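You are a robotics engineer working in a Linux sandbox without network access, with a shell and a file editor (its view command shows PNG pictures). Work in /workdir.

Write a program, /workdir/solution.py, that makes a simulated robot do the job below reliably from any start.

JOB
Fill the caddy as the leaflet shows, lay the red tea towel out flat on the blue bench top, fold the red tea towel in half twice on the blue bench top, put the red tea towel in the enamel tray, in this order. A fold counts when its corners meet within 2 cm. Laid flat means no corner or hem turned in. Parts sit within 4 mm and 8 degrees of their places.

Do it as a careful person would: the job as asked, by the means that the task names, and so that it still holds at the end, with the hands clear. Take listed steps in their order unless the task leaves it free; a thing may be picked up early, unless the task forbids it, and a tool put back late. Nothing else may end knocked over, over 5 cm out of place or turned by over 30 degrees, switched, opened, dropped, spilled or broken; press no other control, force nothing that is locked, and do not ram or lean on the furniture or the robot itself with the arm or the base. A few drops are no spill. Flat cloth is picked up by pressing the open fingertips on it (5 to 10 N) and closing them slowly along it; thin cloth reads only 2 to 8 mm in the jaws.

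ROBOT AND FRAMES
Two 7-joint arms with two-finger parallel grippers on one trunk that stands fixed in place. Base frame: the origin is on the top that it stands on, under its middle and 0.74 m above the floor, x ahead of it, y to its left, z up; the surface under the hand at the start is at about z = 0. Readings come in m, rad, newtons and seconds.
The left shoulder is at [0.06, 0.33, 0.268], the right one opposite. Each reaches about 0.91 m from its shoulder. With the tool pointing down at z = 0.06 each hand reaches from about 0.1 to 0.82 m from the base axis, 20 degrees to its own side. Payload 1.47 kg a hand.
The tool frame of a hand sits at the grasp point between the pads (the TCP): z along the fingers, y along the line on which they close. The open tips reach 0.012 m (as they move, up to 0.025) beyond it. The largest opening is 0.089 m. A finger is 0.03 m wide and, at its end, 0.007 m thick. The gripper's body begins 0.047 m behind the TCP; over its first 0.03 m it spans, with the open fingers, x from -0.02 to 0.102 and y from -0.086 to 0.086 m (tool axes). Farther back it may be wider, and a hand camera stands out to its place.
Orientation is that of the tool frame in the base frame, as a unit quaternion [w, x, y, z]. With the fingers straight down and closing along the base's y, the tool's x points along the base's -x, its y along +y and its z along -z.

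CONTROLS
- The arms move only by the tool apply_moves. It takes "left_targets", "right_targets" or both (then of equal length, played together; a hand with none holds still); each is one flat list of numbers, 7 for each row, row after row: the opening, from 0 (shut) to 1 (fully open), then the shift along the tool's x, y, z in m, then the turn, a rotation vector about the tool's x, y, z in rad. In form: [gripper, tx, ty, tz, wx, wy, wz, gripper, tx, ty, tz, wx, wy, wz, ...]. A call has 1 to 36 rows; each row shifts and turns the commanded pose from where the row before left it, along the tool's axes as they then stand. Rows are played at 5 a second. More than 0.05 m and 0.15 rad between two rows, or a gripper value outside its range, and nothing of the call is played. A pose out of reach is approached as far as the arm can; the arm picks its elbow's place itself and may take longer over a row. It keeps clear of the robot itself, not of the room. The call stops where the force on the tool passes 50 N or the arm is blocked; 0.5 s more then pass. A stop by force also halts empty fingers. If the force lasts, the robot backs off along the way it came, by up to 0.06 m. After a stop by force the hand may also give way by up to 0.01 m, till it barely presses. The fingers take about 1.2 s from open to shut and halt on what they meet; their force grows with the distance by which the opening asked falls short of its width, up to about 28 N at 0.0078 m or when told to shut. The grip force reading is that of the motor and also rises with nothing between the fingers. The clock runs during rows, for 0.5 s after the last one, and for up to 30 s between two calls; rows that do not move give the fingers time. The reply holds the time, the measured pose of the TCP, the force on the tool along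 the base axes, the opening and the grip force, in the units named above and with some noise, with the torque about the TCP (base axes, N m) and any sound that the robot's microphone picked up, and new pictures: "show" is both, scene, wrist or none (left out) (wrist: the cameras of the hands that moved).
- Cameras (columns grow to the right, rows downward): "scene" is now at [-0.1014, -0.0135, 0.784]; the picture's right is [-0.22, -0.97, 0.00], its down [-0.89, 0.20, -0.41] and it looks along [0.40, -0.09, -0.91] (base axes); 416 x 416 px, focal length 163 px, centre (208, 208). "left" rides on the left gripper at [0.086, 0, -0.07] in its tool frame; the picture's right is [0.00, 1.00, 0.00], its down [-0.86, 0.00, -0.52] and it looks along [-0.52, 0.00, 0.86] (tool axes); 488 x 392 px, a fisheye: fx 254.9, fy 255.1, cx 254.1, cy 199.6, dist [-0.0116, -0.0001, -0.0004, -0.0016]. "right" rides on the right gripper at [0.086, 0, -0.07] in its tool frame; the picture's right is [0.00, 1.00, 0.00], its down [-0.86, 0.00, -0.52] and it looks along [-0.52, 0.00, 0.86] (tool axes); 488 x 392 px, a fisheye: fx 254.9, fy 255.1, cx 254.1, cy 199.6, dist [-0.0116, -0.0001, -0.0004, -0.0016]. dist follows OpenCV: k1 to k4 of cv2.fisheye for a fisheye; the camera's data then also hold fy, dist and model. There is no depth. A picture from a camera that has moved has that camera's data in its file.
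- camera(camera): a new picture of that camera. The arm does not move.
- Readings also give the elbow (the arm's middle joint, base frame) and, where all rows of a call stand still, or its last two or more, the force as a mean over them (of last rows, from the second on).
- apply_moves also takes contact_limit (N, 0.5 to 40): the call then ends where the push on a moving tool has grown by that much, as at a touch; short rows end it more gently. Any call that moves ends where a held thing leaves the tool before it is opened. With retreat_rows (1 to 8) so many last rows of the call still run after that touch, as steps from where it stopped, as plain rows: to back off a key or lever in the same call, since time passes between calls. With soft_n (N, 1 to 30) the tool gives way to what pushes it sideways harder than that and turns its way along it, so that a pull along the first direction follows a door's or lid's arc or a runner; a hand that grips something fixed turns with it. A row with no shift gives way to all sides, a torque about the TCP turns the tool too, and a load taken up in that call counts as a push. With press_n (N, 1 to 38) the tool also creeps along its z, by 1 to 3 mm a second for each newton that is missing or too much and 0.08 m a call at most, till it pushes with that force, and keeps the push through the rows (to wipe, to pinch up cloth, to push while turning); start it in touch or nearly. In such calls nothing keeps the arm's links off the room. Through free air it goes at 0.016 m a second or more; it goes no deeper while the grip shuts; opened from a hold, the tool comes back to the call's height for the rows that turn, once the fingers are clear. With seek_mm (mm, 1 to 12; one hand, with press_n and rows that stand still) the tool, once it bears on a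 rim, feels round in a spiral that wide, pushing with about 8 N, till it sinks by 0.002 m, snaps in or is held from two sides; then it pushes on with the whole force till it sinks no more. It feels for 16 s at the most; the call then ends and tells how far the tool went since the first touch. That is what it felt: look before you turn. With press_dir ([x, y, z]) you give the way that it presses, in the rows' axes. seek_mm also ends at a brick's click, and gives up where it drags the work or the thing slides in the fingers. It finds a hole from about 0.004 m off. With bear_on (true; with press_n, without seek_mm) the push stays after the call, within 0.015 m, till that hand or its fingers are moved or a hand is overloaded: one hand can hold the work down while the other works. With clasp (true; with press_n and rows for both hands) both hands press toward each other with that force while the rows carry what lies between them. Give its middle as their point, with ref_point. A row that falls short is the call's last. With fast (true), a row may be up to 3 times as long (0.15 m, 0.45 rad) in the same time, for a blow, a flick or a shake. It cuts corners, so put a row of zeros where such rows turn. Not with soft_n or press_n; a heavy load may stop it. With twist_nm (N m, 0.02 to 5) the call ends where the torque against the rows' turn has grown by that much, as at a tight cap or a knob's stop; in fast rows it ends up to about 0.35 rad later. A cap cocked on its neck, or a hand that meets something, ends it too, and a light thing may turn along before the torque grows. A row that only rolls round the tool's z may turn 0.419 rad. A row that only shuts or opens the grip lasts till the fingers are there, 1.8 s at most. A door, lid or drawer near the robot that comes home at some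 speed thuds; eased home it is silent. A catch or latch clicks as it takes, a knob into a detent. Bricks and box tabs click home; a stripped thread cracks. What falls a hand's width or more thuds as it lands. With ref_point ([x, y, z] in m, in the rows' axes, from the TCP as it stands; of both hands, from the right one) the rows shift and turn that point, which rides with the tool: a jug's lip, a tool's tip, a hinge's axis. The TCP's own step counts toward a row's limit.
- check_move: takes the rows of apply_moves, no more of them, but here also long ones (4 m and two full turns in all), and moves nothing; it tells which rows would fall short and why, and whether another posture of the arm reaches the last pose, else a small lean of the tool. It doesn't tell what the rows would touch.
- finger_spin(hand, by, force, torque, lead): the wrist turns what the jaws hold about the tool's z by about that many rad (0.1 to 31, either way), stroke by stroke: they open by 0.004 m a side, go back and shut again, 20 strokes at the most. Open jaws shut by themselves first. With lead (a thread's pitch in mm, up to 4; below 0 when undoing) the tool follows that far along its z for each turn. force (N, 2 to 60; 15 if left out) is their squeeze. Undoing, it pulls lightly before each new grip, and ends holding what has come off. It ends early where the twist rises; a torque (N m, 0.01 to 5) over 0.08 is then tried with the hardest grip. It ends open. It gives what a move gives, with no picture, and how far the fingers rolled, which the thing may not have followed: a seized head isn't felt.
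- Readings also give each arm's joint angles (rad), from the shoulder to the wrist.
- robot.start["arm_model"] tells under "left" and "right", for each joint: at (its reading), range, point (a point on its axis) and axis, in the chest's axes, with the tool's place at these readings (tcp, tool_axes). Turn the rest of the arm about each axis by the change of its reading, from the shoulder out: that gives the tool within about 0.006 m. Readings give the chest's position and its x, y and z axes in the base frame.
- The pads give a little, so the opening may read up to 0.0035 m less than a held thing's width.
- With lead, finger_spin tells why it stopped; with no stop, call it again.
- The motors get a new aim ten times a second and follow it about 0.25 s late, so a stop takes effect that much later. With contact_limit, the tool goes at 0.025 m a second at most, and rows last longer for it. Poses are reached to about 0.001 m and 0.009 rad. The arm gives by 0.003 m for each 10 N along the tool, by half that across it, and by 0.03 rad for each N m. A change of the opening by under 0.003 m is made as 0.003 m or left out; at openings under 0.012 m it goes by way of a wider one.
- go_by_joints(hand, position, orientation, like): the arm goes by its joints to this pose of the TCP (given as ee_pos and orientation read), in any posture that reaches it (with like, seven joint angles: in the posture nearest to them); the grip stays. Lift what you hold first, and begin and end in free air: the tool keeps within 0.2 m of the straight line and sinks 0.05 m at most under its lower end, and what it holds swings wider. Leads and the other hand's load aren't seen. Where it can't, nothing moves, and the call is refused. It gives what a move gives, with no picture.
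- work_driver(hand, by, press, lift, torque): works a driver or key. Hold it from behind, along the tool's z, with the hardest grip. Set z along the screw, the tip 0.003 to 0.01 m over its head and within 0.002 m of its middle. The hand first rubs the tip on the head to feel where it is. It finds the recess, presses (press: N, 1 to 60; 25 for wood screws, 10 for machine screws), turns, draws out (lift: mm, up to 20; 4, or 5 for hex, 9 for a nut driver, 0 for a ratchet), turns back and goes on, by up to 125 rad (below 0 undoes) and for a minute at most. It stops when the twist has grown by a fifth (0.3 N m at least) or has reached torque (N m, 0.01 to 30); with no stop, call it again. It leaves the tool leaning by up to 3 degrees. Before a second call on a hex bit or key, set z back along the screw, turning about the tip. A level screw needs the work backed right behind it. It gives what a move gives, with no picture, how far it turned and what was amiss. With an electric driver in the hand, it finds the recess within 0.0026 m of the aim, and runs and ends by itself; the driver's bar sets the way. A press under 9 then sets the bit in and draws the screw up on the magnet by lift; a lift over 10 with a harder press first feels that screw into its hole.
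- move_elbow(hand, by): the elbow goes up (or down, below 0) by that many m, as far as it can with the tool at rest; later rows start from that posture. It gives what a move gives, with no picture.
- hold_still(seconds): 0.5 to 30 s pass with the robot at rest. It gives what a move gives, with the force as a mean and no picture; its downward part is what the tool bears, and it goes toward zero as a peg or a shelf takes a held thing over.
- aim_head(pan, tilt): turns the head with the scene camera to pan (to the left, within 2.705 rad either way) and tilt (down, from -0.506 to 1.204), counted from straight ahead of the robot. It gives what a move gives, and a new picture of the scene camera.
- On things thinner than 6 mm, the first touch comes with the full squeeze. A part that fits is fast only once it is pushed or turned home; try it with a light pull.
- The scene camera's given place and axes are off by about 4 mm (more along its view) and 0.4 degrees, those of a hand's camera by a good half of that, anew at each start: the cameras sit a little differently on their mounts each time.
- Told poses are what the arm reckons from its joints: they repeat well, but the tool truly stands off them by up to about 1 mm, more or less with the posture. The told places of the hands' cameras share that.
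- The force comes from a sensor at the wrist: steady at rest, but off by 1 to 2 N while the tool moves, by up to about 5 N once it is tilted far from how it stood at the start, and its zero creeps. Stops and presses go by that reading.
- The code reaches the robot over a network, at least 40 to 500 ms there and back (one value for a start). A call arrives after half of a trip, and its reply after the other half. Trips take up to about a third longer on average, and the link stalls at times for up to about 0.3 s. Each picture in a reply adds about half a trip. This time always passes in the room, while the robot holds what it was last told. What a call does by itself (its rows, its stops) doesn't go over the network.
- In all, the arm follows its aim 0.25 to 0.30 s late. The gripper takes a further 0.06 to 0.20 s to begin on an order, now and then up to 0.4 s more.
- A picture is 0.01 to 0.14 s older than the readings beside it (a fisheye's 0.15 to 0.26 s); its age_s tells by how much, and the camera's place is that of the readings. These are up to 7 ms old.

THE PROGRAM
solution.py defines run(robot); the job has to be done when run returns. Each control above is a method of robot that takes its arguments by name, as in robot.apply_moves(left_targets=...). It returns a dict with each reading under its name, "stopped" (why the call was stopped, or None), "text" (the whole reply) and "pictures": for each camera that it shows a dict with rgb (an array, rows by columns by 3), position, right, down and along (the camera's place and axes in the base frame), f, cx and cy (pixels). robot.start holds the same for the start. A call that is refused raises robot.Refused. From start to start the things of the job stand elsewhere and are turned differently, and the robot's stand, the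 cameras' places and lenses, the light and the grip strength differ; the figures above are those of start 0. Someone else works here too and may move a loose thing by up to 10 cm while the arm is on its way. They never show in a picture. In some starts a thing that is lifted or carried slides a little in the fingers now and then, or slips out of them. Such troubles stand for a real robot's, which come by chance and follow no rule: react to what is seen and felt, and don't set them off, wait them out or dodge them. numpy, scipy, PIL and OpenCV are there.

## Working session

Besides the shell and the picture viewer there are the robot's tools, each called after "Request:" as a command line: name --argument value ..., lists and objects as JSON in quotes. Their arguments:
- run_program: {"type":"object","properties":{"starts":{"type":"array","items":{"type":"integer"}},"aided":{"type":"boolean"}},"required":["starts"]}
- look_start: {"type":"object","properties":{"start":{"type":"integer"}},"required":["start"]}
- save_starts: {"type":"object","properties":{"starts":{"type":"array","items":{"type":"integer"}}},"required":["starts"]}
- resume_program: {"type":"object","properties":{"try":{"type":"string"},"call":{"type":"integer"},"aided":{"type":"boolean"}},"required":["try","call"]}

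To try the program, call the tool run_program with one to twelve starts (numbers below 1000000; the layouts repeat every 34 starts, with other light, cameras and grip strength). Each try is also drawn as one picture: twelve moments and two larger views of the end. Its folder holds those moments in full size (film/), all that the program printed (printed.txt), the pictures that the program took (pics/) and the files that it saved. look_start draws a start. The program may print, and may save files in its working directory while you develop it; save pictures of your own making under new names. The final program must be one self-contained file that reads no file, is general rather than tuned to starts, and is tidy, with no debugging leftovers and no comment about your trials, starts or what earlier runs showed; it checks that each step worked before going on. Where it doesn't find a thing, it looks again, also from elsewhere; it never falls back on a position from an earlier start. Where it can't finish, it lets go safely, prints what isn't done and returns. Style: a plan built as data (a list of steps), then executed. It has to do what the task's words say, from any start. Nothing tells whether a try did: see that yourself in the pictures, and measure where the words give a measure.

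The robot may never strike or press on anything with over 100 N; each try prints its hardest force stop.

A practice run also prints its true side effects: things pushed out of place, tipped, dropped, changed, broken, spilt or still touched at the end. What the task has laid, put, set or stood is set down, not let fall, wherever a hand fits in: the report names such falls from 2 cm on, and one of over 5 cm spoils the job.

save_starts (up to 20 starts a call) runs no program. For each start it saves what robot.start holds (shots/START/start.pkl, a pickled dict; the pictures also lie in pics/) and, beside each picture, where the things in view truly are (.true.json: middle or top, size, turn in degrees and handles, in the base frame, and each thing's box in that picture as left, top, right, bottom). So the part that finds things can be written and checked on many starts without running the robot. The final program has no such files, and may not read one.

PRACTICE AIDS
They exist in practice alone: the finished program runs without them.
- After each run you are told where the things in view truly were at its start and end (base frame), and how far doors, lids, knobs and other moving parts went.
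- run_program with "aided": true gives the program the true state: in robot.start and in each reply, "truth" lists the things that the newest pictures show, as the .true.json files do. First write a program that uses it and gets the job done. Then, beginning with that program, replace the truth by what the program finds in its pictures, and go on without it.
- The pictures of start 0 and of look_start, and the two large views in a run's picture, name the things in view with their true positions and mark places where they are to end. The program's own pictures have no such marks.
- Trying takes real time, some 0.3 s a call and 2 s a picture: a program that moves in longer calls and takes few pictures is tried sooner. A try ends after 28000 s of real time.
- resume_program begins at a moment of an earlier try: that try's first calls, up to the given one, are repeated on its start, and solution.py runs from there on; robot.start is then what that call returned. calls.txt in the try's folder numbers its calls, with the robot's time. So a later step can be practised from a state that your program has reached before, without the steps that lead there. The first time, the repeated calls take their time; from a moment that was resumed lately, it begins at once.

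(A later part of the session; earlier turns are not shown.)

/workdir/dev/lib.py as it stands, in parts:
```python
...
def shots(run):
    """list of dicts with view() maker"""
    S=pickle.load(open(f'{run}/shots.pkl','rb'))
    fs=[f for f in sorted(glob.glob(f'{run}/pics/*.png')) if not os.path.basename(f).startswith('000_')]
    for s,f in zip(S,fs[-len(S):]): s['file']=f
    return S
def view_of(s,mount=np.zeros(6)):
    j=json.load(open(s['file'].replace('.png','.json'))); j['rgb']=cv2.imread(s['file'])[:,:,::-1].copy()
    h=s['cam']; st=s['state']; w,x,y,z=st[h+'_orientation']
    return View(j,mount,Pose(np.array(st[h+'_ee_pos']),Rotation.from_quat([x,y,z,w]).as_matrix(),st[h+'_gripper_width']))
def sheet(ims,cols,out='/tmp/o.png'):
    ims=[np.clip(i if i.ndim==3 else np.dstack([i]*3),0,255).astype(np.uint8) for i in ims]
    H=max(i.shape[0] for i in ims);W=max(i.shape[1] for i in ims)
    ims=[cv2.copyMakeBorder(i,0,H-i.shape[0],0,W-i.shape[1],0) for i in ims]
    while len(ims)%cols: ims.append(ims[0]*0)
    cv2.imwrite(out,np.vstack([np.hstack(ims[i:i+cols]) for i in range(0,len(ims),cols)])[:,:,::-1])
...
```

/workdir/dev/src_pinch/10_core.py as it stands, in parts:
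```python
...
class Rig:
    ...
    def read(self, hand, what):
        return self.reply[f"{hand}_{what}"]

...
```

```bash
cd /workdir; cat dev/src/20_view.py dev/src/30_caddy.py
```

```text
# ---------------------------------------------------------------- pictures

BENCH_COLOUR = vec(95, 135, 170)
Colour = namedtuple("Colour", "middle spread")      # as tones: log red/green, log blue/green, log brightness
BENCH = Colour((-0.31, 0.2, -0.05), (0.06, 0.06, 0.35))


def grid(xs, ys):
    return np.stack(np.meshgrid(xs, ys, indexing="ij"), -1)


def circle(centre, radius, count=24):
    angles = np.arange(count) * 2 * np.pi / count
    return np.asarray(centre) + radius * np.stack([np.cos(angles), np.sin(angles)], -1)


def pick(image, pixels):
    """The values of an image at any array of places."""
    flat = pixels.reshape(-1, 2).astype(np.float32)
    rows = np.resize(flat, (-(-len(flat) // 1024), 1024, 2))
    values = cv2.remap(image, rows, None, cv2.INTER_LINEAR, borderMode=cv2.BORDER_CONSTANT)
    return values.reshape(-1, *image.shape[2:])[:len(flat)].reshape(*pixels.shape[:-1], *image.shape[2:])


class View:
    """One picture of a hand's camera, with its colours balanced on the bench top.

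    mount corrects the camera's told place: a shift and a turn in the camera's own axes.
    """

    def __init__(self, picture, mount, tool):
        self.picture, self.layers = picture, {}
        self.remount(mount)
        rgb = picture["rgb"].astype(np.float32)
        self.free = self._free_pixels(rgb, tool)
        pixels = self.project(at_height(grid(np.arange(0.1, 0.55, 0.01), np.arange(-0.9, 0.3, 0.01)), 0))
        colours = pick(rgb, pixels)[pick(self.free, pixels) > 0.5]
        bench = colours[(colours[:, 2] > 1.15 * colours[:, 0]) & (colours.max(1) < 250)]
        self.rgb = rgb * (BENCH_COLOUR / np.median(bench, 0) if len(bench) > 20 else 1).astype(np.float32)
        red, green, blue = np.log(cv2.GaussianBlur(self.rgb, (0, 0), 0.7) + 12).transpose(2, 0, 1)
        self.tone = np.dstack([red - green, blue - green, (red + green + blue) / 3 - np.log(BENCH_COLOUR + 12).mean()])

    def _free_pixels(self, rgb, tool):
        """1 where the picture shows the room, 0 on the hand and outside the lens's circle."""
        free = (cv2.erode(cv2.dilate(rgb.max(2), np.ones((5, 5))), np.ones((13, 13))) > 6).astype(np.float32)
        half, tip = tool.width / 2, tip_reach(tool.width)
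        for side in (-1, 1):
            finger = [(x, side * (half + y), z) for x in (-0.018, 0.018)
                      for y, z in ((-0.002, tip + 0.002), (0.01, tip + 0.002), (-0.002, -0.045), (0.05, -0.04))]
            pixels = self.project(tool.point + np.array(finger) @ tool.axes.T)
            cv2.fillConvexPoly(free, cv2.convexHull(pixels.astype(np.int32)), 0)
        free[int(self.project(tool.point - 0.038 * tool.axes[:, 2])[1]):] = 0
        return free

    def remount(self, mount):
        told = np.array([self.picture[key] for key in ("right", "down", "along")]).T
        self.eye, self.axes = np.array(self.picture["position"]) + told @ mount[:3], told @ spin(mount[3:])

    def project(self, points):
        x, y, z = np.moveaxis((points - self.eye) @ self.axes, -1, 0)
        radius = np.hypot(x, y) + 1e-9
        angle = np.arctan2(radius, z)
        scale = angle * np.polyval([*self.picture["dist"][::-1], 1], np.minimum(angle, 1.6) ** 2) / radius
        return np.stack([self.picture["cx"] + self.picture["f"] * x * scale,
                         self.picture["cy"] + self.picture["fy"] * y * scale], -1)

    def like(self, colour):
        """For each pixel, 0 to 1, how well it has a colour."""
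        if colour not in self.layers:
            misfit = (((self.tone - colour.middle) / colour.spread) ** 2).sum(2)
            self.layers[colour] = (1 / (1 + (misfit / 7) ** 3)).astype(np.float32)
        return self.layers[colour]

    def at(self, layer, points):
        """A layer's values where points appear, and 1 or 0 for whether each is in sight."""
        pixels = self.project(points)
        return pick(layer, pixels), pick(self.free, pixels)


class Plan:
    """A layer of the views (a function of a view) as it lies on a level plane, seen from above."""

    def __init__(self, views, layer, area, z, step=0.002):
        self.step, self.places = step, grid(np.arange(*area[0], step), np.arange(*area[1], step))
        values, seen = np.swapaxes([view.at(layer(view), at_height(self.places, z)) for view in views], 0, 1)
        self.seen = seen.max(0)
        self.value = (values * seen).sum(0) / (seen.sum(0) + 1e-3)

    def match(self, inside, size, angles):
        """The (x, y, angle) at which a flat shape fits best, and how well, up to 1."""
        offsets = np.arange(-int(length(size) / 2 / self.step) - 8, 0) * self.step
        offsets = grid(*[vec(offsets, 0, -offsets[::-1])] * 2)
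        best = (-1, None)
        for angle in angles:
            local = turned(offsets, -angle)
            shape = inside(local)
            rest = ~shape & (np.abs(local) < np.array(size) / 2 + 0.012).all(-1)
            stencil = (shape / shape.sum() - rest / rest.sum()).astype(np.float32)
            fit = cv2.filter2D((self.value - 0.5) * self.seen, -1, stencil, borderType=cv2.BORDER_CONSTANT)
            if fit.max() > best[0]:
                best = (fit.max(), vec(self.places.reshape(-1, 2)[fit.argmax()], angle))
        return best[1], best[0]


def fit_edges(views, curves, guess, slack, reaches=(5, 3, 2)):
    """Adjust a model's values, each within about its slack, till its curves lie on edges in the views.

    Gives the values and, for each curve, the share of its points that found an edge.
    """
    values = guess
    for reach in reaches:
        steps, marks = np.arange(-reach - 1, reach + 1.1, 0.25), []
        for view in views:
            pixels = view.project(curves(values, view))
            normals = np.gradient(pixels, axis=-2)[..., ::-1] * [1, -1]
            normals /= np.linalg.norm(normals, axis=-1, keepdims=True)
            tones = pick(view.tone, pixels[..., None, :] + normals[..., None, :] * steps[:, None])
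            tones = np.exp(tones[..., 2:] / 2) * np.concatenate([tones[..., :2], 2 + 0 * tones[..., 2:]], -1)
            contrast = np.linalg.norm(tones[..., 8:, :] - tones[..., :-8, :], axis=-1)
            weight = pick(view.free, pixels) * np.clip(contrast.max(-1) / 0.1 - 0.5, 0, 1)
            marks.append((pixels + normals * steps[4:-4][contrast.argmax(-1), None], normals, weight))

        def misses(trial):
            return np.array([((view.project(curves(trial, view)) - edges) * normals).sum(-1)
                             for view, (edges, normals, _) in zip(views, marks)])

        weights = np.array([weight for *_, weight in marks])
        values = least_squares(lambda trial: vec(weights.ravel() * np.arctan(misses(trial).ravel() / reach * 2) * reach,
                                                 (trial - guess) / slack * 2), values, x_scale=slack).x
    return values, (weights * (np.abs(misses(values)) < 1.2)).mean(-1).max(0)


# ---------------------------------------------------------------- seeing the caddy and its parts

UP = vec(0, 0, 1)
Kind = namedtuple("Kind", "radius side painted height grip_z hole_radius")
BOTTLE = Kind(radius=0.021, side=0.09, painted=0.09, height=0.13, grip_z=0.087, hole_radius=0.0217)
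POT = Kind(radius=0.016, side=0.066, painted=0.046, height=0.07, grip_z=0.06, hole_radius=0.0167)
CADDY_SIZE, CADDY_TOP, CADDY_FLOOR = vec(0.12, 0.188), 0.034, 0.008
SHEET_WIDTH, SHEET_TOP, SHEET_SLOPE = 0.42, 0.265, 0.5      # the leaflet leans back by that much of its height
WOOD = Colour((0.12, -0.15, -0.12), (0.06, 0.075, 0.19))
CHROME = Colour((-0.09, 0.05, 0.33), (0.05, 0.045, 0.27))

# What the leaflet shows: each part with its hole, in the caddy's own frame, and its colour.
Part = namedtuple("Part", "name kind hole colour")
LEAFLET = [
    Part("relish bottle", BOTTLE, (-0.031, 0.0627), Colour((0.2, -0.04, -0.7), (0.12, 0.1, 0.2))),
    Part("mustard bottle", BOTTLE, (-0.031, 0), Colour((0.12, -1.05, -0.22), (0.08, 0.3, 0.25))),
    Part("tomato sauce bottle", BOTTLE, (-0.031, -0.0627), Colour((0.9, 0.04, -0.62), (0.2, 0.1, 0.25))),
    Part("herb pot", POT, (0.031, 0.0627), Colour((-0.56, -0.1, -0.58), (0.11, 0.1, 0.25))),
    Part("pepper pot", POT, (0.031, 0), Colour((-0.25, 0.18, -0.85), (0.12, 0.08, 0.22))),
    Part("salt pot", POT, (0.031, -0.0627), Colour((-0.11, 0.07, 0.05), (0.055, 0.04, 0.22))),
]
Found = namedtuple("Found", "foot axis score")      # the middle of a part's bottom, and the way to its top


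def hole_of(part, caddy):
    return caddy[:2] + turned(part.hole, caddy[2])


def rims(parts, caddy):
    return at_height([circle(hole_of(part, caddy), part.kind.hole_radius) for part in parts], CADDY_TOP)


def fit_caddy(views, empty, caddy):
    """The caddy's (x, y, angle) near a guess, measured on the holes still empty; or None."""
    caddy, found = fit_edges(views, lambda values, view: rims(empty, values), caddy, vec(0.005, 0.005, 0.02))
    return caddy if found[0] > 0.7 or found.mean() > 0.6 else None


def match_caddy(views, last=None):
    """The caddy's rough (x, y, angle) by its wood; if it was seen before, it has not been turned round."""
    def wood(local):
        holes = [np.linalg.norm(local - part.hole, axis=-1) < part.kind.hole_radius for part in LEAFLET]
        return (np.abs(local) < CADDY_SIZE / 2).all(-1) & ~np.any(holes, 0)

    angles = rad(np.arange(0, 360, 3)) if last is None else last[2] + rad(np.arange(-60, 61, 3))
    plan = Plan(views, lambda view: view.like(WOOD), ((0.2, 0.65), (-1.0, -0.3)), CADDY_TOP)
    caddy, fit = plan.match(wood, CADDY_SIZE, angles)
    if fit < 0.15:
        raise Failed("the caddy is not in sight")
    return caddy


def calibrate_camera(views, caddy):
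    """The correction of the camera's mount by which views from several sides agree on the caddy's holes."""
    def curves(values, view):
        view.remount(values[3:])
        return rims(LEAFLET, values)

    values, found = fit_edges(views, curves, vec(caddy, np.zeros(6)), vec(0.01, 0.01, 0.05, [0.002] * 3, [0.005] * 3))
    if found.mean() < 0.8:
        raise Failed("the caddy's holes are not in sight")
    return values[3:]


def find_sheet(views):
    """The middle of the leaflet's lower edge, and the way that it faces."""
    plan = Plan(views, lambda view: 1 - view.like(BENCH), ((-0.02, 0.32), (-1.1, -0.35)), 0, step=0.004)
    return plan.match(lambda local: (local[..., 0] < 0) & (local[..., 0] > -0.04) & (np.abs(local[..., 1]) < SHEET_WIDTH / 2),
                      (0.056, SHEET_WIDTH), rad(np.arange(-20, 21, 2)))[0]


def facing(view, feet, axis, kind):
    """For parts at feet: the directions toward the camera and to the side, and the sine and cosine of the view."""
    sight = view.eye - feet - axis * kind.side / 2
    sight /= np.linalg.norm(sight, axis=-1, keepdims=True)
    side = np.cross(axis, sight)
    sine = np.linalg.norm(side, axis=-1, keepdims=True) + 1e-6
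    return np.cross(side / sine, axis), side / sine, sine[..., 0], sight @ axis


def top_colour(part):
    return part.colour if part.kind is BOTTLE else CHROME


def likeness(views, part, feet, axis):
    """How well the views show the part at each of the feet: its colours within its outline and not around it."""
    kind, r = part.kind, part.kind.radius
    flank = [(*(r * ray(a)), z * kind.painted) for a in (-0.8, 0, 0.8) for z in (0.1, 0.35, 0.6, 0.9)]
    top = [(*point, kind.side + (0.004 if axis[2] else -0.006)) for point in circle((0, 0), 0.6 * r, 6)]
    top += [(0, 0, z) for z in (0.1, 0.11, 0.12) if kind is BOTTLE]
    ring = [(0, side * (r + 0.006), z * kind.side) for side in (-1, 1) for z in (0.15, 0.5, 0.9)]
    if axis[2]:
        ring += [(r + 0.006, 0, -0.004), (-r - 0.006, 0, kind.side + 0.01)]
    else:
        ring += [(0, side * 0.013, z) for side in (-1, 1) for z in (-0.012, max(kind.height - 0.004, kind.side + 0.016))]
        ring += [(0, 0, -0.014), (0, 0, kind.height + 0.014)]
    sums = np.zeros((2, 3, len(feet)))
    for view in views:
        front, side, sine, cosine = facing(view, feet, axis, kind)
        body, lid = view.like(part.colour), view.like(top_colour(part))
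        for row, (samples, layer, weight) in enumerate([(flank, body, sine ** 2), (top, lid, cosine > -0.3),
                                                        (ring, np.maximum(body, lid), 1)]):
            f, s, z = np.array(samples).T[..., None, None]
            value, seen = view.at(layer, feet + f * front + s * side + z * axis)
            sums[:, row] += (value * seen).mean(0) * weight, seen.mean(0) * weight
    flank, top, ring = sums[0] / (sums[1] + [[0.02], [0.1], [0.1]])
    return np.sqrt((flank + 0.02) * (top + 0.02)) - 0.7 * ring


def likeliest(views, part, feet, axes):
    scores = np.array([likeness(views, part, feet, axis) for axis in axes])
    which, where = np.unravel_index(scores.argmax(), scores.shape)
    return Found(feet[where], axes[which], scores.max())


def fit_part(views, part, found):
    """A found part's place, measured on its two sides and the front of its bottom."""
    kind, heights, arc = part.kind, np.linspace(0.012, part.kind.side - 0.008, 12), np.linspace(-1.2, 1.2, 12)
    lines = [(0 * arc, 0 * arc + 1, heights), (0 * arc, 0 * arc - 1, heights), (np.cos(arc), np.sin(arc), 0 * arc + 0.001)]

    def pose(values):
        return Found(found.foot + vec(values[:2], 0), spin(values[2] * UP) @ found.axis, found.score)

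    def outline(values, view):
        foot, axis, _ = pose(values)
        front, side, _, _ = facing(view, foot, axis, kind)
        return np.array([foot + kind.radius * (np.outer(f, front) + np.outer(s, side)) + np.outer(z, axis)
                         for f, s, z in lines])

    return pose(fit_edges(views, outline, np.zeros(3), vec(0.004, 0.004, 0.1), (4, 3, 2))[0])


def find_part(views, part, places):
    """The likeliest way for a part to stand or lie at one of the places on the bench."""
    near = at_height(grid(*[np.arange(-0.006, 0.0061, 0.002)] * 2).reshape(-1, 2), 0)
    best = likeliest(views, part, at_height(places, 0), [UP])
    best = likeliest(views, part, best.foot + near, [UP])
    if best.score < 0.62:
        lying = likeliest(views, part, at_height(places, part.kind.radius), at_height(circle((0, 0), 1, 24), 0))
        lying = likeliest(views, part, lying.foot + near, [spin(turn * UP) @ lying.axis for turn in (-0.1, 0, 0.1)])
        best = max(best, lying, key=lambda found: found.score)
    return fit_part(views, part, best)
```

```bash
cd /workdir; cat dev/src/35_fill.py dev/src/40_cloth.py
```

```text
# ---------------------------------------------------------------- filling the caddy

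CARRY_Z = 0.148     # height of a carried part's bottom: over the bottles in the caddy
LOOKOUTS = [[((0.33, -0.72, 0.33), -90), ((0.42, -0.63, 0.27), 0), ((0.33, -0.56, 0.33), 90)],
            [((0.36, -0.5, 0.3), 30), ((0.44, -0.74, 0.3), -40), ((0.32, -0.8, 0.3), -120)]]


class NoRoom(Failed):
    """Other things leave the hand no room."""


def hand_points(width):
    """Points on the outside of a hand and its wrist, in the tool frame."""
    half, tip = width / 2, tip_reach(width)
    finger = [(half, tip), (half + 0.007, tip), (half + 0.009, 0), (half + 0.017, -0.015), (half + 0.028, -0.03),
              (half + 0.042, -0.047), (half + 0.042, -0.075), (half + 0.015, -0.047)]
    points = [(x, side * y, z) for y, z in finger for side in (-1, 1) for x in (-0.016, 0, 0.016)]
    points += [(x, y, z) for x in (-0.02, 0.04, 0.06, 0.08, 0.102) for y in (-0.03, -0.01, 0.01, 0.03)
               for z in (-0.047, -0.075)]
    points += [(*point, z) for point in circle((0, 0), 0.052, 16) for z in (-0.08, -0.14, -0.2)]
    return np.array(points)


def clearance(pose, balls):
    """Least distance from a hand to things given as balls, one (x, y, z, radius) in each row."""
    points = pose.point + hand_points(pose.width) @ pose.axes.T
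    return (cdist(points, balls[:, :3]) - balls[:, 3]).min()


def raised(pose, by):
    return pose._replace(point=pose.point + by * UP)


def balls_of(part, found):
    kind = part.kind
    chain = [(z, kind.radius) for z in np.linspace(0.008, kind.side - 0.006, 8)]
    chain += [(0.1, 0.016), (0.115, 0.008), (0.125, 0.006)] * (kind is BOTTLE)
    return np.array([vec(found.foot + z * found.axis, radius) for z, radius in chain])


class Filling:
    """Puts the parts in the caddy with the right hand, and keeps what is known of where things are."""

    def __init__(self, rig):
        self.rig = rig
        self.caddy = self.sheet = None
        self.views, self.loose, self.placed = [], {}, []

    def empty(self):
        return [part for part in LEAFLET if part not in self.placed]

    def seated(self, part):
        return Found(vec(hole_of(part, self.caddy), CADDY_FLOOR), UP, 1)

    def obstacles(self, but=None):
        """All that stands on this end of the bench, as balls."""
        things = {**self.loose, **{part: self.seated(part) for part in self.placed}}
        block = self.caddy[:2] + turned(grid(np.linspace(-0.047, 0.047, 7), np.linspace(-0.081, 0.081, 11)), self.caddy[2])
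        z, y = grid(np.arange(0, SHEET_TOP, 0.015), np.linspace(-1, 1, 29) * (SHEET_WIDTH / 2 - 0.01)).reshape(-1, 2).T
        sheet = at_height(self.sheet[:2] + turned(np.stack([-SHEET_SLOPE * z - 0.012, y], 1), self.sheet[2]), z)
        return np.vstack([at_height(at_height(block.reshape(-1, 2), 0.018), 0.018), at_height(sheet, 0.014),
                          *(balls_of(part, found) for part, found in things.items() if part is not but)])

    def free_places(self):
        """The places on the bench at which a loose part could be."""
        places = grid(np.arange(0.06, 0.6, 0.006), np.arange(-0.99, -0.25, 0.006)).reshape(-1, 2)
        x, y = turned(places - self.sheet[:2], -self.sheet[2]).T
        clear = (x > 0.012) | (np.abs(y) > SHEET_WIDTH / 2 + 0.02)
        clear &= (np.abs(turned(places - self.caddy[:2], -self.caddy[2])) > CADDY_SIZE / 2).any(1)
        return places[clear & (np.linalg.norm(places - self.rig.arms[RIGHT].base, axis=1) > 0.1)]

    def look_round(self, lookouts):
        rig, views = self.rig, []
        rig.rise([RIGHT], 0.38 if rig.pose(RIGHT).point[0] < 0.12 else 0.3)
        for point, yaw in lookouts:
            (rig.swing if rig.holds(RIGHT) else rig.travel)(RIGHT, Pose(vec(point), down(rad(yaw))))
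            views.append(rig.look(RIGHT))
        return views

    def find_caddy(self, views):
        caddy = match_caddy(views, self.caddy)
        if self.caddy is None:
            self.rig.mount[RIGHT] = calibrate_camera(views, caddy)
        caddy = fit_caddy(views, self.empty(), caddy)
        if caddy is None:
            raise Failed("the caddy's holes are not in sight")
        self.caddy = caddy

    def survey(self):
        """Find the caddy, the leaflet and the loose parts; where one is not plain to see, look from more sides."""
        self.views, self.loose = [], {}
        for lookouts in LOOKOUTS:
            self.views += self.look_round(lookouts)
            try:
                self.find_caddy(self.views)
            except Failed:
                continue
            self.sheet = find_sheet(self.views)
            finds = {part: find_part(self.views, part, self.free_places()) for part in self.empty()}
            for part, found in finds.items(): log("FOUND", part.name, found.foot, found.axis, "%.2f" % found.score, error(part, found))
            self.loose = {part: found for part, found in finds.items() if found.score > 0.33}
            if all(found.score > 0.55 and found.axis[2] for found in finds.values()):
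                return

    def roomiest(self, part, options):
        """Of (pose, dislike) pairs, a pose that the hand can come down to, clear of the other things."""
        balls, arm = self.obstacles(but=part), self.rig.arms[RIGHT]
        rooms = [min(clearance(raised(pose, z), balls) for z in (0, 0.03, 0.06)) for pose, _ in options]
        for room, (pose, _) in sorted(zip(rooms, options), key=lambda pair: pair[1][1] - min(pair[0], 0.016)):
            if room > 0.001 and all(arm.posture(raised(pose, z)) is not None for z in (CARRY_Z, 0)):
                log("pose", pose.point, "yaw %.0f lean %.0f room %.3f" % (np.degrees(yaw_of(pose.axes)), np.degrees(lean_of(pose.axes)), room))
                return pose
        raise NoRoom(f"there is no room for the hand at the {part.name}")

    def hole_yaw(self, part):
        """Where the hand's camera points as a part goes in: the fingers then pass beside no bottle."""
        return wrap(self.caddy[2] - rad(90) * (part.kind is BOTTLE))

    def look_closer(self, part):
        """How far a part is from where it was thought to be, by one more view from near by."""
        view, found = self.rig.look(RIGHT), self.loose[part]
        near = at_height(grid(*[np.arange(-0.021, 0.022, 0.003)] * 2).reshape(-1, 2), 0)
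        scores = likeness([view], part, found.foot + near, found.axis)
        here = scores[np.linalg.norm(near, axis=1) < 0.0035].max()
        log("STILL %.2f %.2f" % (here, scores.max()), error(part, found))
        if here < max(0.2, 0.65 * scores.max()):
            raise Failed(f"the {part.name} is not where it was")
        log("   ", error(part, fit_part([*self.views, view], part, found)))
        return fit_part([*self.views, view], part, found).foot - found.foot

    def take(self, part, grasp):
        """Come down on a part from above, see that it is still there, and shut the jaws on it."""
        rig = self.rig
        rig.travel(RIGHT, Pose(vec(grasp.point[:2], 0.21), grasp.axes))
        rig.move({RIGHT: [raised(grasp, max(0.06, 0.14 - grasp.point[2]))]})
        if rig.move({RIGHT: [grasp._replace(point=grasp.point + self.look_closer(part))]}, step=0.02, contact_limit=6):
            raise Failed(f"something is in the way of the {part.name}")
        rig.shift([RIGHT], 0, width=0.0)
        if abs(rig.read(RIGHT, "gripper_width") - 2 * part.kind.radius + 0.001) > 0.004:
            rig.shift([RIGHT], 0, width=grasp.width)
            raise Failed(f"the jaws missed the {part.name}")

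    def release(self, part):
        self.rig.shift([RIGHT], 0, width=2 * part.kind.radius + 0.012)
        self.rig.shift([RIGHT], -0.045 * self.rig.pose(RIGHT).axes[:, 2])
        self.rig.withdraw(RIGHT)

    def set_down(self, part, pose):
        """Carry a held part to a pose on the bench, lower it till it touches and let go."""
        rig, over = self.rig, Pose(vec(pose.point[:2], CARRY_Z + part.kind.grip_z), pose.axes)
        rig.rise([RIGHT], over.point[2], step=0.025)
        rig.swing(RIGHT, over._replace(axes=down(yaw_of(pose.axes), max(0, lean_of(pose.axes)))), step=0.03)
        rig.move({RIGHT: [over]}, turn=0.1)
        rig.move({RIGHT: [Pose(pose.point - 0.01 * UP, pose.axes)]}, step=0.01, contact_limit=3)
        self.release(part)

    def handle(self, part, grasp, place):
        """Take a part and place it; if that fails with the part still held, put it back."""
        self.take(part, grasp)
        try:
            place()
        except Failed:
            if self.rig.holds(RIGHT):
                self.set_down(part, grasp)
            raise

    def grasp_standing(self, part):
        point = self.loose[part].foot + part.kind.grip_z * UP
        return self.roomiest(part, [(Pose(point, down(yaw, lean), 2 * part.kind.radius + 0.02),
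                                     0.001 * abs(yaw - self.hole_yaw(part)) + 0.015 * lean)
                                    for lean in rad([0, 10, 18, 25]) for yaw in rad(np.arange(-150, 121, 15))])

    def grasp_lying(self, part):
        """From above, near the part's top, with the camera on that side."""
        (foot, axis, _), kind = self.loose[part], part.kind
        return self.roomiest(part, [
            (Pose(vec((foot + (kind.grip_z - 0.008 + 0.012 * lean) * axis)[:2], 0.026 + 0.012 * lean),
                  down(heading(axis) + skew, lean), 2 * kind.radius + 0.02), 0.03 * abs(skew) - 0.015 * lean)
            for lean in rad([25, 15, 5]) for skew in rad([0, -12, 12])])

    def stand_elsewhere(self, part, away_from=None):
        """Stand a part, upright or lying, on a free spot of the bench."""
        (foot, axis, _), base = self.loose[part], self.rig.arms[RIGHT].base
        grasp = self.grasp_standing(part) if axis[2] else self.grasp_lying(part)
        upright = spin(np.cross(vec(ray(yaw_of(grasp.axes)), 0), UP) * (0 if axis[2] else np.pi / 2))
        bench = Plan(self.views, lambda view: view.like(BENCH), ((0.2, 0.52), (-0.9, -0.38)), 0, step=0.006)
        spots = bench.places[::5, ::5][cv2.blur(bench.value, (9, 9))[::5, ::5] > 0.85]
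        balls, options = self.obstacles(but=part), []
        for spot in spots[(cdist(spots, balls[:, :2]) - balls[:, 3]).min(1) > 0.045]:
            if length(spot - base) < 0.6 and (away_from is None or length(spot - away_from) > 0.16):
                for skew in rad([0, -35, 35, -70, 70]):
                    turn = spin((heading(spot - base) + skew - yaw_of(grasp.axes)) * UP) @ upright
                    pose = Pose(vec(spot, 0) + turn @ (grasp.point - foot), turn @ grasp.axes, grasp.width)
                    wrist = pose.point - 0.27 * pose.axes[:, 2]
                    if cdist([wrist], balls[:, :3]).min() > 0.17 and length(wrist[:2] - base) > 0.24:
                        options.append((pose, 0.002 * abs(skew) - 0.03 * min(wrist[1], -0.35)))
        stand = self.roomiest(part, options)
        self.handle(part, grasp, lambda: self.set_down(part, stand))

    def make_room(self, part):
        """Move the part that stands nearest to this one out of the way."""
        here = self.loose[part].foot + part.kind.grip_z * self.loose[part].axis
        rooms = {other: clearance(Pose(here, down(0), 0.06), balls_of(other, found))
                 for other, found in self.loose.items() if other is not part and found.axis[2]}
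        if min(rooms.values(), default=1) > 0.05:
            raise Failed(f"there is no room for the hand at the {part.name}")
        self.stand_elsewhere(min(rooms, key=rooms.get), away_from=here[:2])

    def over_hole(self, part):
        """Carry a part to over its hole, wherever the caddy now is; gives the pose with the part at the bench's level."""
        rig, held = self.rig, self.rig.pose(RIGHT).axes
        rig.rise([RIGHT], CARRY_Z + part.kind.grip_z, step=0.025)
        for lookouts in [*LOOKOUTS, None]:
            axes = spin((self.hole_yaw(part) - yaw_of(held)) * UP) @ held
            rig.swing(RIGHT, Pose(vec(hole_of(part, self.caddy), CARRY_Z + part.kind.grip_z), axes), step=0.03)
            caddy = fit_caddy([rig.look(RIGHT)], self.empty(), self.caddy)
            log("OVER", None if caddy is None else np.round(1000 * (hole_of(part, caddy) - hole_of(part, self.caddy)), 1))
            if caddy is not None:
                self.caddy = caddy
                return Pose(vec(hole_of(part, caddy), part.kind.grip_z), axes)
            if lookouts:
                self.find_caddy(self.look_round(lookouts))
        raise Failed("the caddy's holes are not in sight")

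    def insert(self, part):
        """Lower a held part into its hole, feeling for the hole if it meets the rim."""
        rig, goal = self.rig, self.over_hole(part)
        rig.move({RIGHT: [raised(goal, CADDY_TOP + 0.018)]}, step=0.03)
        for seek in (4, 9, None):
            rig.rise([RIGHT], goal.point[2] - 0.006, step=0.01, contact_limit=4)
            log("DEPTH %.4f" % (rig.pose(RIGHT).point[2] - part.kind.grip_z), seek)
            if rig.pose(RIGHT).point[2] - part.kind.grip_z < CADDY_TOP - 0.01:
                return
            if seek:
                rig.move({RIGHT: [rig.pose(RIGHT)]}, rest=3, press_n=9, seek_mm=seek, press_dir=(-UP @ goal.axes).tolist())
                rig.shift([RIGHT], 0.002 * UP)
        raise Failed(f"the {part.name} does not go into its hole")

    def stands_in_hole(self, part):
        view = self.rig.look(RIGHT)
        top = at_height(circle(hole_of(part, self.caddy), 0.008, 8), CADDY_FLOOR + part.kind.side + 0.004)
        log("SEATED %.2f" % view.at(view.like(top_colour(part)), top)[0].mean(), error(part, self.seated(part)))
        return view.at(view.like(top_colour(part)), top)[0].mean() > 0.2

    def try_to_put(self, part):
        """Put a part in its hole and give True, or else do what must be done first."""
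        if part not in self.loose:
            self.survey()
        if part not in self.loose:
            raise Failed(f"the {part.name} is not in sight")
        try:
            if not self.loose[part].axis[2]:
                return self.stand_elsewhere(part)
            grasp = self.grasp_standing(part)
        except NoRoom:
            return self.make_room(part)
        self.handle(part, grasp, lambda: self.insert(part))
        self.release(part)
        return self.stands_in_hole(part)

    def put(self, part):
        trouble = Failed(f"the {part.name} is not seen in its hole")
        for _ in range(8):
            try:
                TAG[0] = part.name
                if self.try_to_put(part):
                    self.placed.append(part)
                    del self.loose[part]
                    return
            except Failed as failure:
                log("TROUBLE", failure)
                trouble = failure
                self.rig.let_go([RIGHT])
            self.loose = {}
        raise trouble


# ---------------------------------------------------------------- seeing the towel and the tray

TOWEL_SIZE = vec(0.31, 0.45)
TRAY_SIZE, TRAY_TOP, TRAY_LIP = vec(0.3, 0.225), 0.03, 0.004
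ENAMEL = Colour((-0.05, -0.04, 0.3), (0.06, 0.06, 0.8))
FAR_LEFT, NEAR_LEFT, NEAR_RIGHT, FAR_RIGHT = range(4)
SIGNS = np.array([(1, 1), (-1, 1), (-1, -1), (1, -1)])
FOLD_HEIGHT = 0.01      # how high the bulge of a loose fold stands over the cloth
Flap = namedtuple("Flap", "depth corner outward")


class Box(namedtuple("Box", "centre angle size")):
    """A rectangle on the bench."""

    def at(self, local):
        return self.centre + turned(local, self.angle)

    def corners(self, inset=0.0):
        return self.at(SIGNS * (self.size / 2 - inset))

    def sides(self, count=40):
        return np.linspace(self.corners(), np.roll(self.corners(), -1, 0), count, axis=1)

    def nearest(self, point, inset):
        return self.at(np.clip(turned(point - self.centre, -self.angle), inset - self.size / 2, self.size / 2 - inset))

    def outside(self, points):
        """How far points lie outside the rectangle; below 0 within."""
        return (np.abs(turned(points - self.centre, -self.angle)) - self.size / 2).max(-1)


def disc(radius, step):
    return cv2.getStructuringElement(cv2.MORPH_ELLIPSE, (2 * round(radius / step) + 1,) * 2)


class Cloth:
    """The towel's outline in some views, the box that its straight sides lie on, and its outermost corners."""

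    def __init__(self, views, z=0.003):
        plan = Plan(views, lambda view: view.tone[..., 0].copy(), ((0.05, 0.68), (-0.75, 0.32)), z, step=0.001)
        red = cv2.morphologyEx(np.uint8(plan.value > 0.45), cv2.MORPH_CLOSE, disc(0.009, plan.step))
        _, labels, sizes, _ = cv2.connectedComponentsWithStats(red)
        if sizes[1:, 4].max(initial=0) * plan.step ** 2 < 0.01:
            raise Failed("the towel is not in sight")
        red = np.uint8(labels == 1 + sizes[1:, 4].argmax())
        mask = red | cv2.dilate(red, np.ones((17, 17))) & (plan.value > 0.02) & (plan.seen > 0.5)
        columns, rows = max(cv2.findContours(mask, cv2.RETR_EXTERNAL, cv2.CHAIN_APPROX_NONE)[0], key=len)[:, 0].T
        self.outline = plan.places[rows, columns]
        eye = views[0].eye
        self.raised_outline = self.outline + (eye[:2] - self.outline) * FOLD_HEIGHT / eye[2]
        self.whole = cv2.erode(plan.seen, disc(0.002, plan.step))[rows, columns].min() > 0.5
        self.box = max(map(self.box_at, rad(np.arange(-45, 45, 0.5))), key=lambda box: np.exp(
            -np.abs(box.outside(self.outline)) / 0.004).sum())
        self.corners = self.outermost(turned(SIGNS, self.box.angle))

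    def outermost(self, directions):
        return self.outline[(self.outline @ np.transpose(directions)).argmax(0)]

    def end(self, sign):
        """The middle of the towel's far (1) or near (-1) end."""
        x, y = turned(self.outline - self.box.centre, -self.box.angle).T
        return self.box.at((np.median(x[(np.abs(y) < 0.04) & (x * sign > 0)]), 0))

    def box_at(self, angle):
        low, high = np.percentile(turned(self.outline, -angle), (1, 99), axis=0)
        return Box(turned((low + high) / 2, angle), angle, high - low)

    def opened(self):
        """The box that the towel would cover if it were opened where it lies; a diagonal of full length tells it best."""
        diagonals = self.corners[:2] - self.corners[2:]
        index = np.linalg.norm(diagonals, axis=1).argmax()
        if length(diagonals[index]) < length(TOWEL_SIZE) - 0.02:
            return self.box._replace(size=TOWEL_SIZE)
        return Box(self.corners[index] - diagonals[index] / 2,
                   wrap(heading(diagonals[index]) - heading(SIGNS[index] * TOWEL_SIZE)), TOWEL_SIZE)

    def flap(self, index):
        """A corner that is turned in, mirrored over the fold that cuts it off the outline."""
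        corner, angle = self.opened().corners()[index], self.opened().angle
        for _ in range(3):
            gaps = np.linalg.norm(self.outline - corner, axis=1)
            if gaps.min() < 0.07:       # a small flap is measured against the hems beside it
                near = self.outline[gaps < 3.2 * gaps.min() + 0.02]
                corner = turned((turned(near, -angle) * SIGNS[index]).max(0) * SIGNS[index], angle)
        normals = turned(SIGNS[index] * ray(rad(np.arange(10, 81))).reshape(2, -1).T, angle)
        depths = ((corner - self.raised_outline) @ normals.T).min(0)
        return Flap(depths.max(), corner, normals[depths.argmax()])


def corner_below(view, expected, outward):
    """Where a corner of the lower layer lies, seen past the edge that a hand holds."""
    corner = Cloth([view]).outermost(outward)
    log("BELOW", expected, corner); note()
    return corner if length(corner - expected) < 0.05 else expected


def find_tray(views):
    plan = Plan(views, lambda view: view.like(ENAMEL), ((0.1, 0.7), (-0.3, 0.4)), TRAY_TOP - 0.003)
    pose, score = plan.match(lambda local: (np.abs(local) < TRAY_SIZE / 2 + TRAY_LIP).all(-1), TRAY_SIZE,
                             rad(np.arange(-30, 31)))
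    log("TRAY score %.2f" % score)
    if score < 0.3:
        raise Failed("the tray is not in sight")
    return Box(pose[:2], pose[2], TRAY_SIZE)


def find_bench_edge(views, y):
    """The x at which the bench top ends, ahead of the robot and about this y."""
    plan = Plan(views, lambda view: view.tone[..., 0] - view.tone[..., 1], ((0.45, 0.7), (y - 0.1, y + 0.1)), 0, step=0.001)
    blue = ((plan.value < -0.25) & (plan.seen > 0.5)).mean(1) > 0.15
    if not blue.any() or plan.seen[np.flatnonzero(blue)[-1] + 1:][:5].sum() == 0:
        raise Failed("the edge of the bench is not in sight")
    return plan.places[blue, 0, 0].max()
```

```bash
cd /workdir; cat dev/src/99_debug.py dev/src/97_exp.py; cat dev/surv.py dev/lib.py; ls dev
```

```text
# ======== development only
import pickle, traceback, time
np.set_printoptions(precision=4, suppress=True, linewidth=200)
LOG = open('log.txt', 'w', buffering=1)
def log(*a): print(*a, file=LOG)
TRUTH = {}
SHOTS = []
class Spy:
    def __init__(s, robot):
        s.r = robot; s.start = robot.start; s.Refused = robot.Refused; s.n = 0; s.last = robot.start
        TRUTH.update({t['name']: t for t in robot.start.get('truth', [])})
    def __getattr__(s, name):
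        def call(**kw):
            try: r = getattr(s.r, name)(**kw)
            except s.Refused as e:
                log('  >> REFUSED', name, e); raise
            s.n += 1
            TRUTH.update({t['name']: t for t in r.get('truth', [])})
            if name == 'camera':
                SHOTS.append(dict(mount=RIG[0].mount.get(kw['camera']) if RIG[0] else None, n=s.n, cam=kw['camera'], truth=dict(TRUTH), seen=[t['name'] for t in r.get('truth', [])], tag=TAG[0],
                                  state={k: v for k, v in s.last.items() if k.startswith(('left_', 'right_'))}))
                log('  #%d pic %d %s' % (s.n, len(SHOTS) - 1, kw['camera']))
                pickle.dump(SHOTS, open('shots.pkl', 'wb'))
            else:
                s.last = r
                for l in r['text'].split('\n'):
                    if not l.startswith(('left_', 'right_', 'clock', 'chest', 'head', 'left joints', 'right joints', 'hardest', 'stops so')): log('  >>', l)
                for h in HANDS:
                    if kw.get('hand') == h or h + '_targets' in kw:
                        log('  #%d' % s.n, name[:5], h[0], r[h + '_ee_pos'], 'F', r[h + '_ft_force'], 'w', r[h + '_gripper_width'], r[h + '_finger_force'], 't', r['clock'], 'elb', np.round(r[h + '_elbow'], 2))
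            return r
        return call
TAG = ['']
def error(part, found):
    t = TRUTH.get(part.name)
    if not t or found is None: return ''
    return 'err %s tilt %s' % (np.round(1000 * (found.foot + found.axis * part.kind.height / 2 - t['centre']), 1), t.get('tilt'))
def dev_fill(rig):
    rig.travel(LEFT, Pose(vec(0.35, 0.25, 0.3), down(0)))
    f = Filling(rig)
    for part in LEAFLET: f.put(part)
    return f

def dev_topple(rig, which):
    rig.travel(LEFT, Pose(vec(0.35, 0.25, 0.3), down(0)))
    f = Filling(rig)
    for i, part in enumerate(LEAFLET):
        if i in which:
            f.survey()
            point = f.loose[part].foot + part.kind.grip_z * UP
            g = f.roomiest(part, [(Pose(point, down(yaw, rad(22)), 0.06), 0.001 * abs(yaw - 2 * np.sin(100 * point[0]))) for yaw in rad(np.arange(-150, 121, 15))])
            f.take(part, g)
            d = vec(ray(yaw_of(g.axes)), 0); R = spin(np.cross(d, UP) * rad(42))
            foot = f.loose[part].foot + 0.014 * UP + 0.03 * d
            rig.shift([RIGHT], 0.014 * UP)
            rig.move({RIGHT: [Pose(foot + R @ (part.kind.grip_z * UP), R @ g.axes)]})
            rig.shift([RIGHT], 0, width=0.07); rig.rise([RIGHT], 0.2); rig.robot.hold_still(seconds=2)
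            f.loose = {}; log("TOPPLED", part.name, -d)
        f.put(part)

RIG = [None]
def tcorn(): return np.array(TRUTH['red tea towel']['own_corners'])
def note(cloth=None, tag=''):
    if 'red tea towel' not in TRUTH: return
    t = TRUTH['red tea towel']; c = tcorn(); d = lambda i, j: int(1000 * length(c[i] - c[j]))
    log("TOWEL", TAG[0], tag, (1000 * c).round().astype(int).tolist(), 'open', t.get('lies_open'), 'top', t['top_z'], 'gaps 01 %d 32 %d | 03 %d 12 %d 02 %d 13 %d' % (d(0, 1), d(3, 2), d(0, 3), d(1, 2), d(0, 2), d(1, 3)))
    if cloth is not None:
        log("  SEEN", cloth.whole, cloth.box.centre, '%.1f' % np.degrees(cloth.box.angle), cloth.box.size, (1000 * cloth.corners).round().astype(int).tolist())
def error_tray(box):
    t = TRUTH.get('enamel tray')
    return (box.centre, box.angle) if not t else ((1000 * (box.centre - t['centre'][:2])).round(1), np.degrees(box.angle))
def peek(tag, default=None):
    RIG[0].look(RIGHT); note(None, tag)
    if default is not None:
        c = tcorn(); log("  GUESS", default); return (c[0, :2] + c[1, :2]) / 2
def dev_known(rig):
    """a Filling as it is after its job, from pictures"""
    RIG[0] = rig; f = Filling(rig)
    f.views = f.look_round(LOOKOUTS[0]); f.sheet = find_sheet(f.views)
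    k = TRUTH['sauce caddy']; f.caddy = vec(k['centre'][:2], rad((k['yaw'] % 180) - 90)); f.placed = list(LEAFLET)
    return f
def dev_towel(rig, f, steps=('lay_flat', 'fold_lengthwise', 'turn_strip', 'fold_across', 'turn_stack', 'put_in_tray'), w=None):
    RIG[0] = rig; w = w or Folding(rig, f)
    for step in steps:
        TAG[0] = step; log("STEP", step, 'call', rig.robot.n); getattr(w, step)()
    return w
def dev_resume(rig, see=None):
    """a Folding as it was in the resumed run"""
    RIG[0] = rig; f = Filling.__new__(Filling); f.rig = rig; w = Folding(rig, f)
    if 'enamel tray' not in TRUTH or 'sauce caddy' not in TRUTH: rig.robot.camera(camera='scene'); SHOTS.clear()
    here = vec(TRUTH['enamel tray']['centre'][:2], TRUTH['sauce caddy']['centre'][:2])
    key, mount, w.edge, yaw = min(KNOWN, key=lambda k: length(here - k[0]))
    rig.mount[RIGHT] = np.array(mount); w.tray = Box(here[:2], rad((yaw + 45) % 90 - 45), TRAY_SIZE)
    k = TRUTH['sauce caddy']; ring = Box(here[2:], rad(k['yaw']), np.array(k['size'][:2])).sides().reshape(-1, 2)
    f.obstacles = lambda *a, **k: at_height(at_height(ring, 0), 0.004)
    log("RESUME", here, w.edge, w.tray.angle); note()
    return w

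def looks(robot):
    rig = Rig(robot); RIG[0] = rig; f = Filling(rig); w = Folding(rig, f); w.park()
    for lookouts in LOOKOUTS: f.look_round(lookouts)
    y = TRUTH['enamel tray']['centre'][1] if 'enamel tray' in TRUTH else 0.05
    w.look(vec(0.38, 0.05), 0.4, rad(90)); w.look(vec(0.39, y), 0.3, rad(90)); w.look(vec(0.53, y - 0.22), 0.25, rad(90)); w.look(vec(0.41, y - 0.35), 0.38)
# first surveys of all runs, one per start number
exec(open('/workdir/dev/lib.py').read())
def surveys(only=None):
    seen={}
    for d in sorted(glob.glob('/workdir/runs/*_start*')):
        st=int(d.split('start')[1])
        if (only and st not in only) or not os.path.exists(d+'/shots.pkl'): continue
        S=pickle.load(open(d+'/shots.pkl','rb'))
        if len(S)>=3 and S[0]['n']<8 and all(length(np.array(s['state']['right_ee_pos'])-p)<0.01 for s,(p,_) in zip(S,LOOKOUTS[0])) and len(glob.glob(d+'/pics/*.png'))>=len(S): seen[st]=d
    return dict(sorted(seen.items()))
import glob,pickle,os,sys
_src=''.join(open(f).read() for f in sorted(glob.glob('/workdir/dev/src/[1-8]*.py')))
exec(compile(_src,'solution_src','exec'))
np.set_printoptions(precision=4, suppress=True, linewidth=200)
def start_of(l): return pickle.load(open(f'/workdir/shots/{l}/start.pkl','rb'))
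TR=pickle.load(open('/workdir/dev/truth.pkl','rb'))
import json
def shots(run):
    """list of dicts with view() maker"""
    S=pickle.load(open(f'{run}/shots.pkl','rb'))
    fs=[f for f in sorted(glob.glob(f'{run}/pics/*.png')) if not os.path.basename(f).startswith('000_')]
    for s,f in zip(S,fs[-len(S):]): s['file']=f
    return S
def view_of(s,mount=np.zeros(6)):
    j=json.load(open(s['file'].replace('.png','.json'))); j['rgb']=cv2.imread(s['file'])[:,:,::-1].copy()
    h=s['cam']; st=s['state']; w,x,y,z=st[h+'_orientation']
    return View(j,mount,Pose(np.array(st[h+'_ee_pos']),Rotation.from_quat([x,y,z,w]).as_matrix(),st[h+'_gripper_width']))
def sheet(ims,cols,out='/tmp/o.png'):
    ims=[np.clip(i if i.ndim==3 else np.dstack([i]*3),0,255).astype(np.uint8) for i in ims]
    H=max(i.shape[0] for i in ims);W=max(i.shape[1] for i in ims)
    ims=[cv2.copyMakeBorder(i,0,H-i.shape[0],0,W-i.shape[1],0) for i in ims]
    while len(ims)%cols: ims.append(ims[0]*0)
    cv2.imwrite(out,np.vstack([np.hstack(ims[i:i+cols]) for i in range(0,len(ims),cols)])[:,:,::-1])
def log(*a): pass
def error(*a): pass
TAG=['']
def note(*a): pass
base0.py
base1.py
build.sh
crop.py
cv.py
ed.py
exp_fold1.py
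exp_fold1b.py
f1.py
f2.py
f3.py
f4.py
f5.py
f6.py
kin.py
known.py
lay.png
lib.py
m.py
m_left0.png
m_left1.png
m_left2.png
m_right0.png
m_right1.png
m_right2.png
m_scene0.png
m_scene1.png
m_scene2.png
mk.sh
mock.py
mont.py
mounts.pkl
moved.py
old_45_fold.py
pv.py
rect.py
show.sh
space.py
src
src_pinch
sum.py
surv.py
t1.py
tab.py
tab.txt
tab2.py
tipeval.py
tipeval2.py
tl.sh
truth.pkl
v.png
v2.png
x.sh
```

```bash
cd /workdir; cat > /tmp/a.py <<'E'
exec(open('/workdir/dev/surv.py').read())
ims=[]
for st in (206,207,211,212,221,232,234,241,243):
    S=shots(f'runs/083_start{st}')
    for i in (0,1,2,9):
        v=view_of(S[i]); im=cv2.resize(v.picture['rgb'],None,fx=.8,fy=.8,interpolation=cv2.INTER_AREA); cv2.putText(im,f'{st}:{i}',(5,20),0,.6,(255,255,0),2); ims.append(im)
sheet(ims[:20],4,'/tmp/o.png'); sheet(ims[20:],4,'/tmp/o2.png')
E
python3 /tmp/a.py
```

```text
(no output)
```

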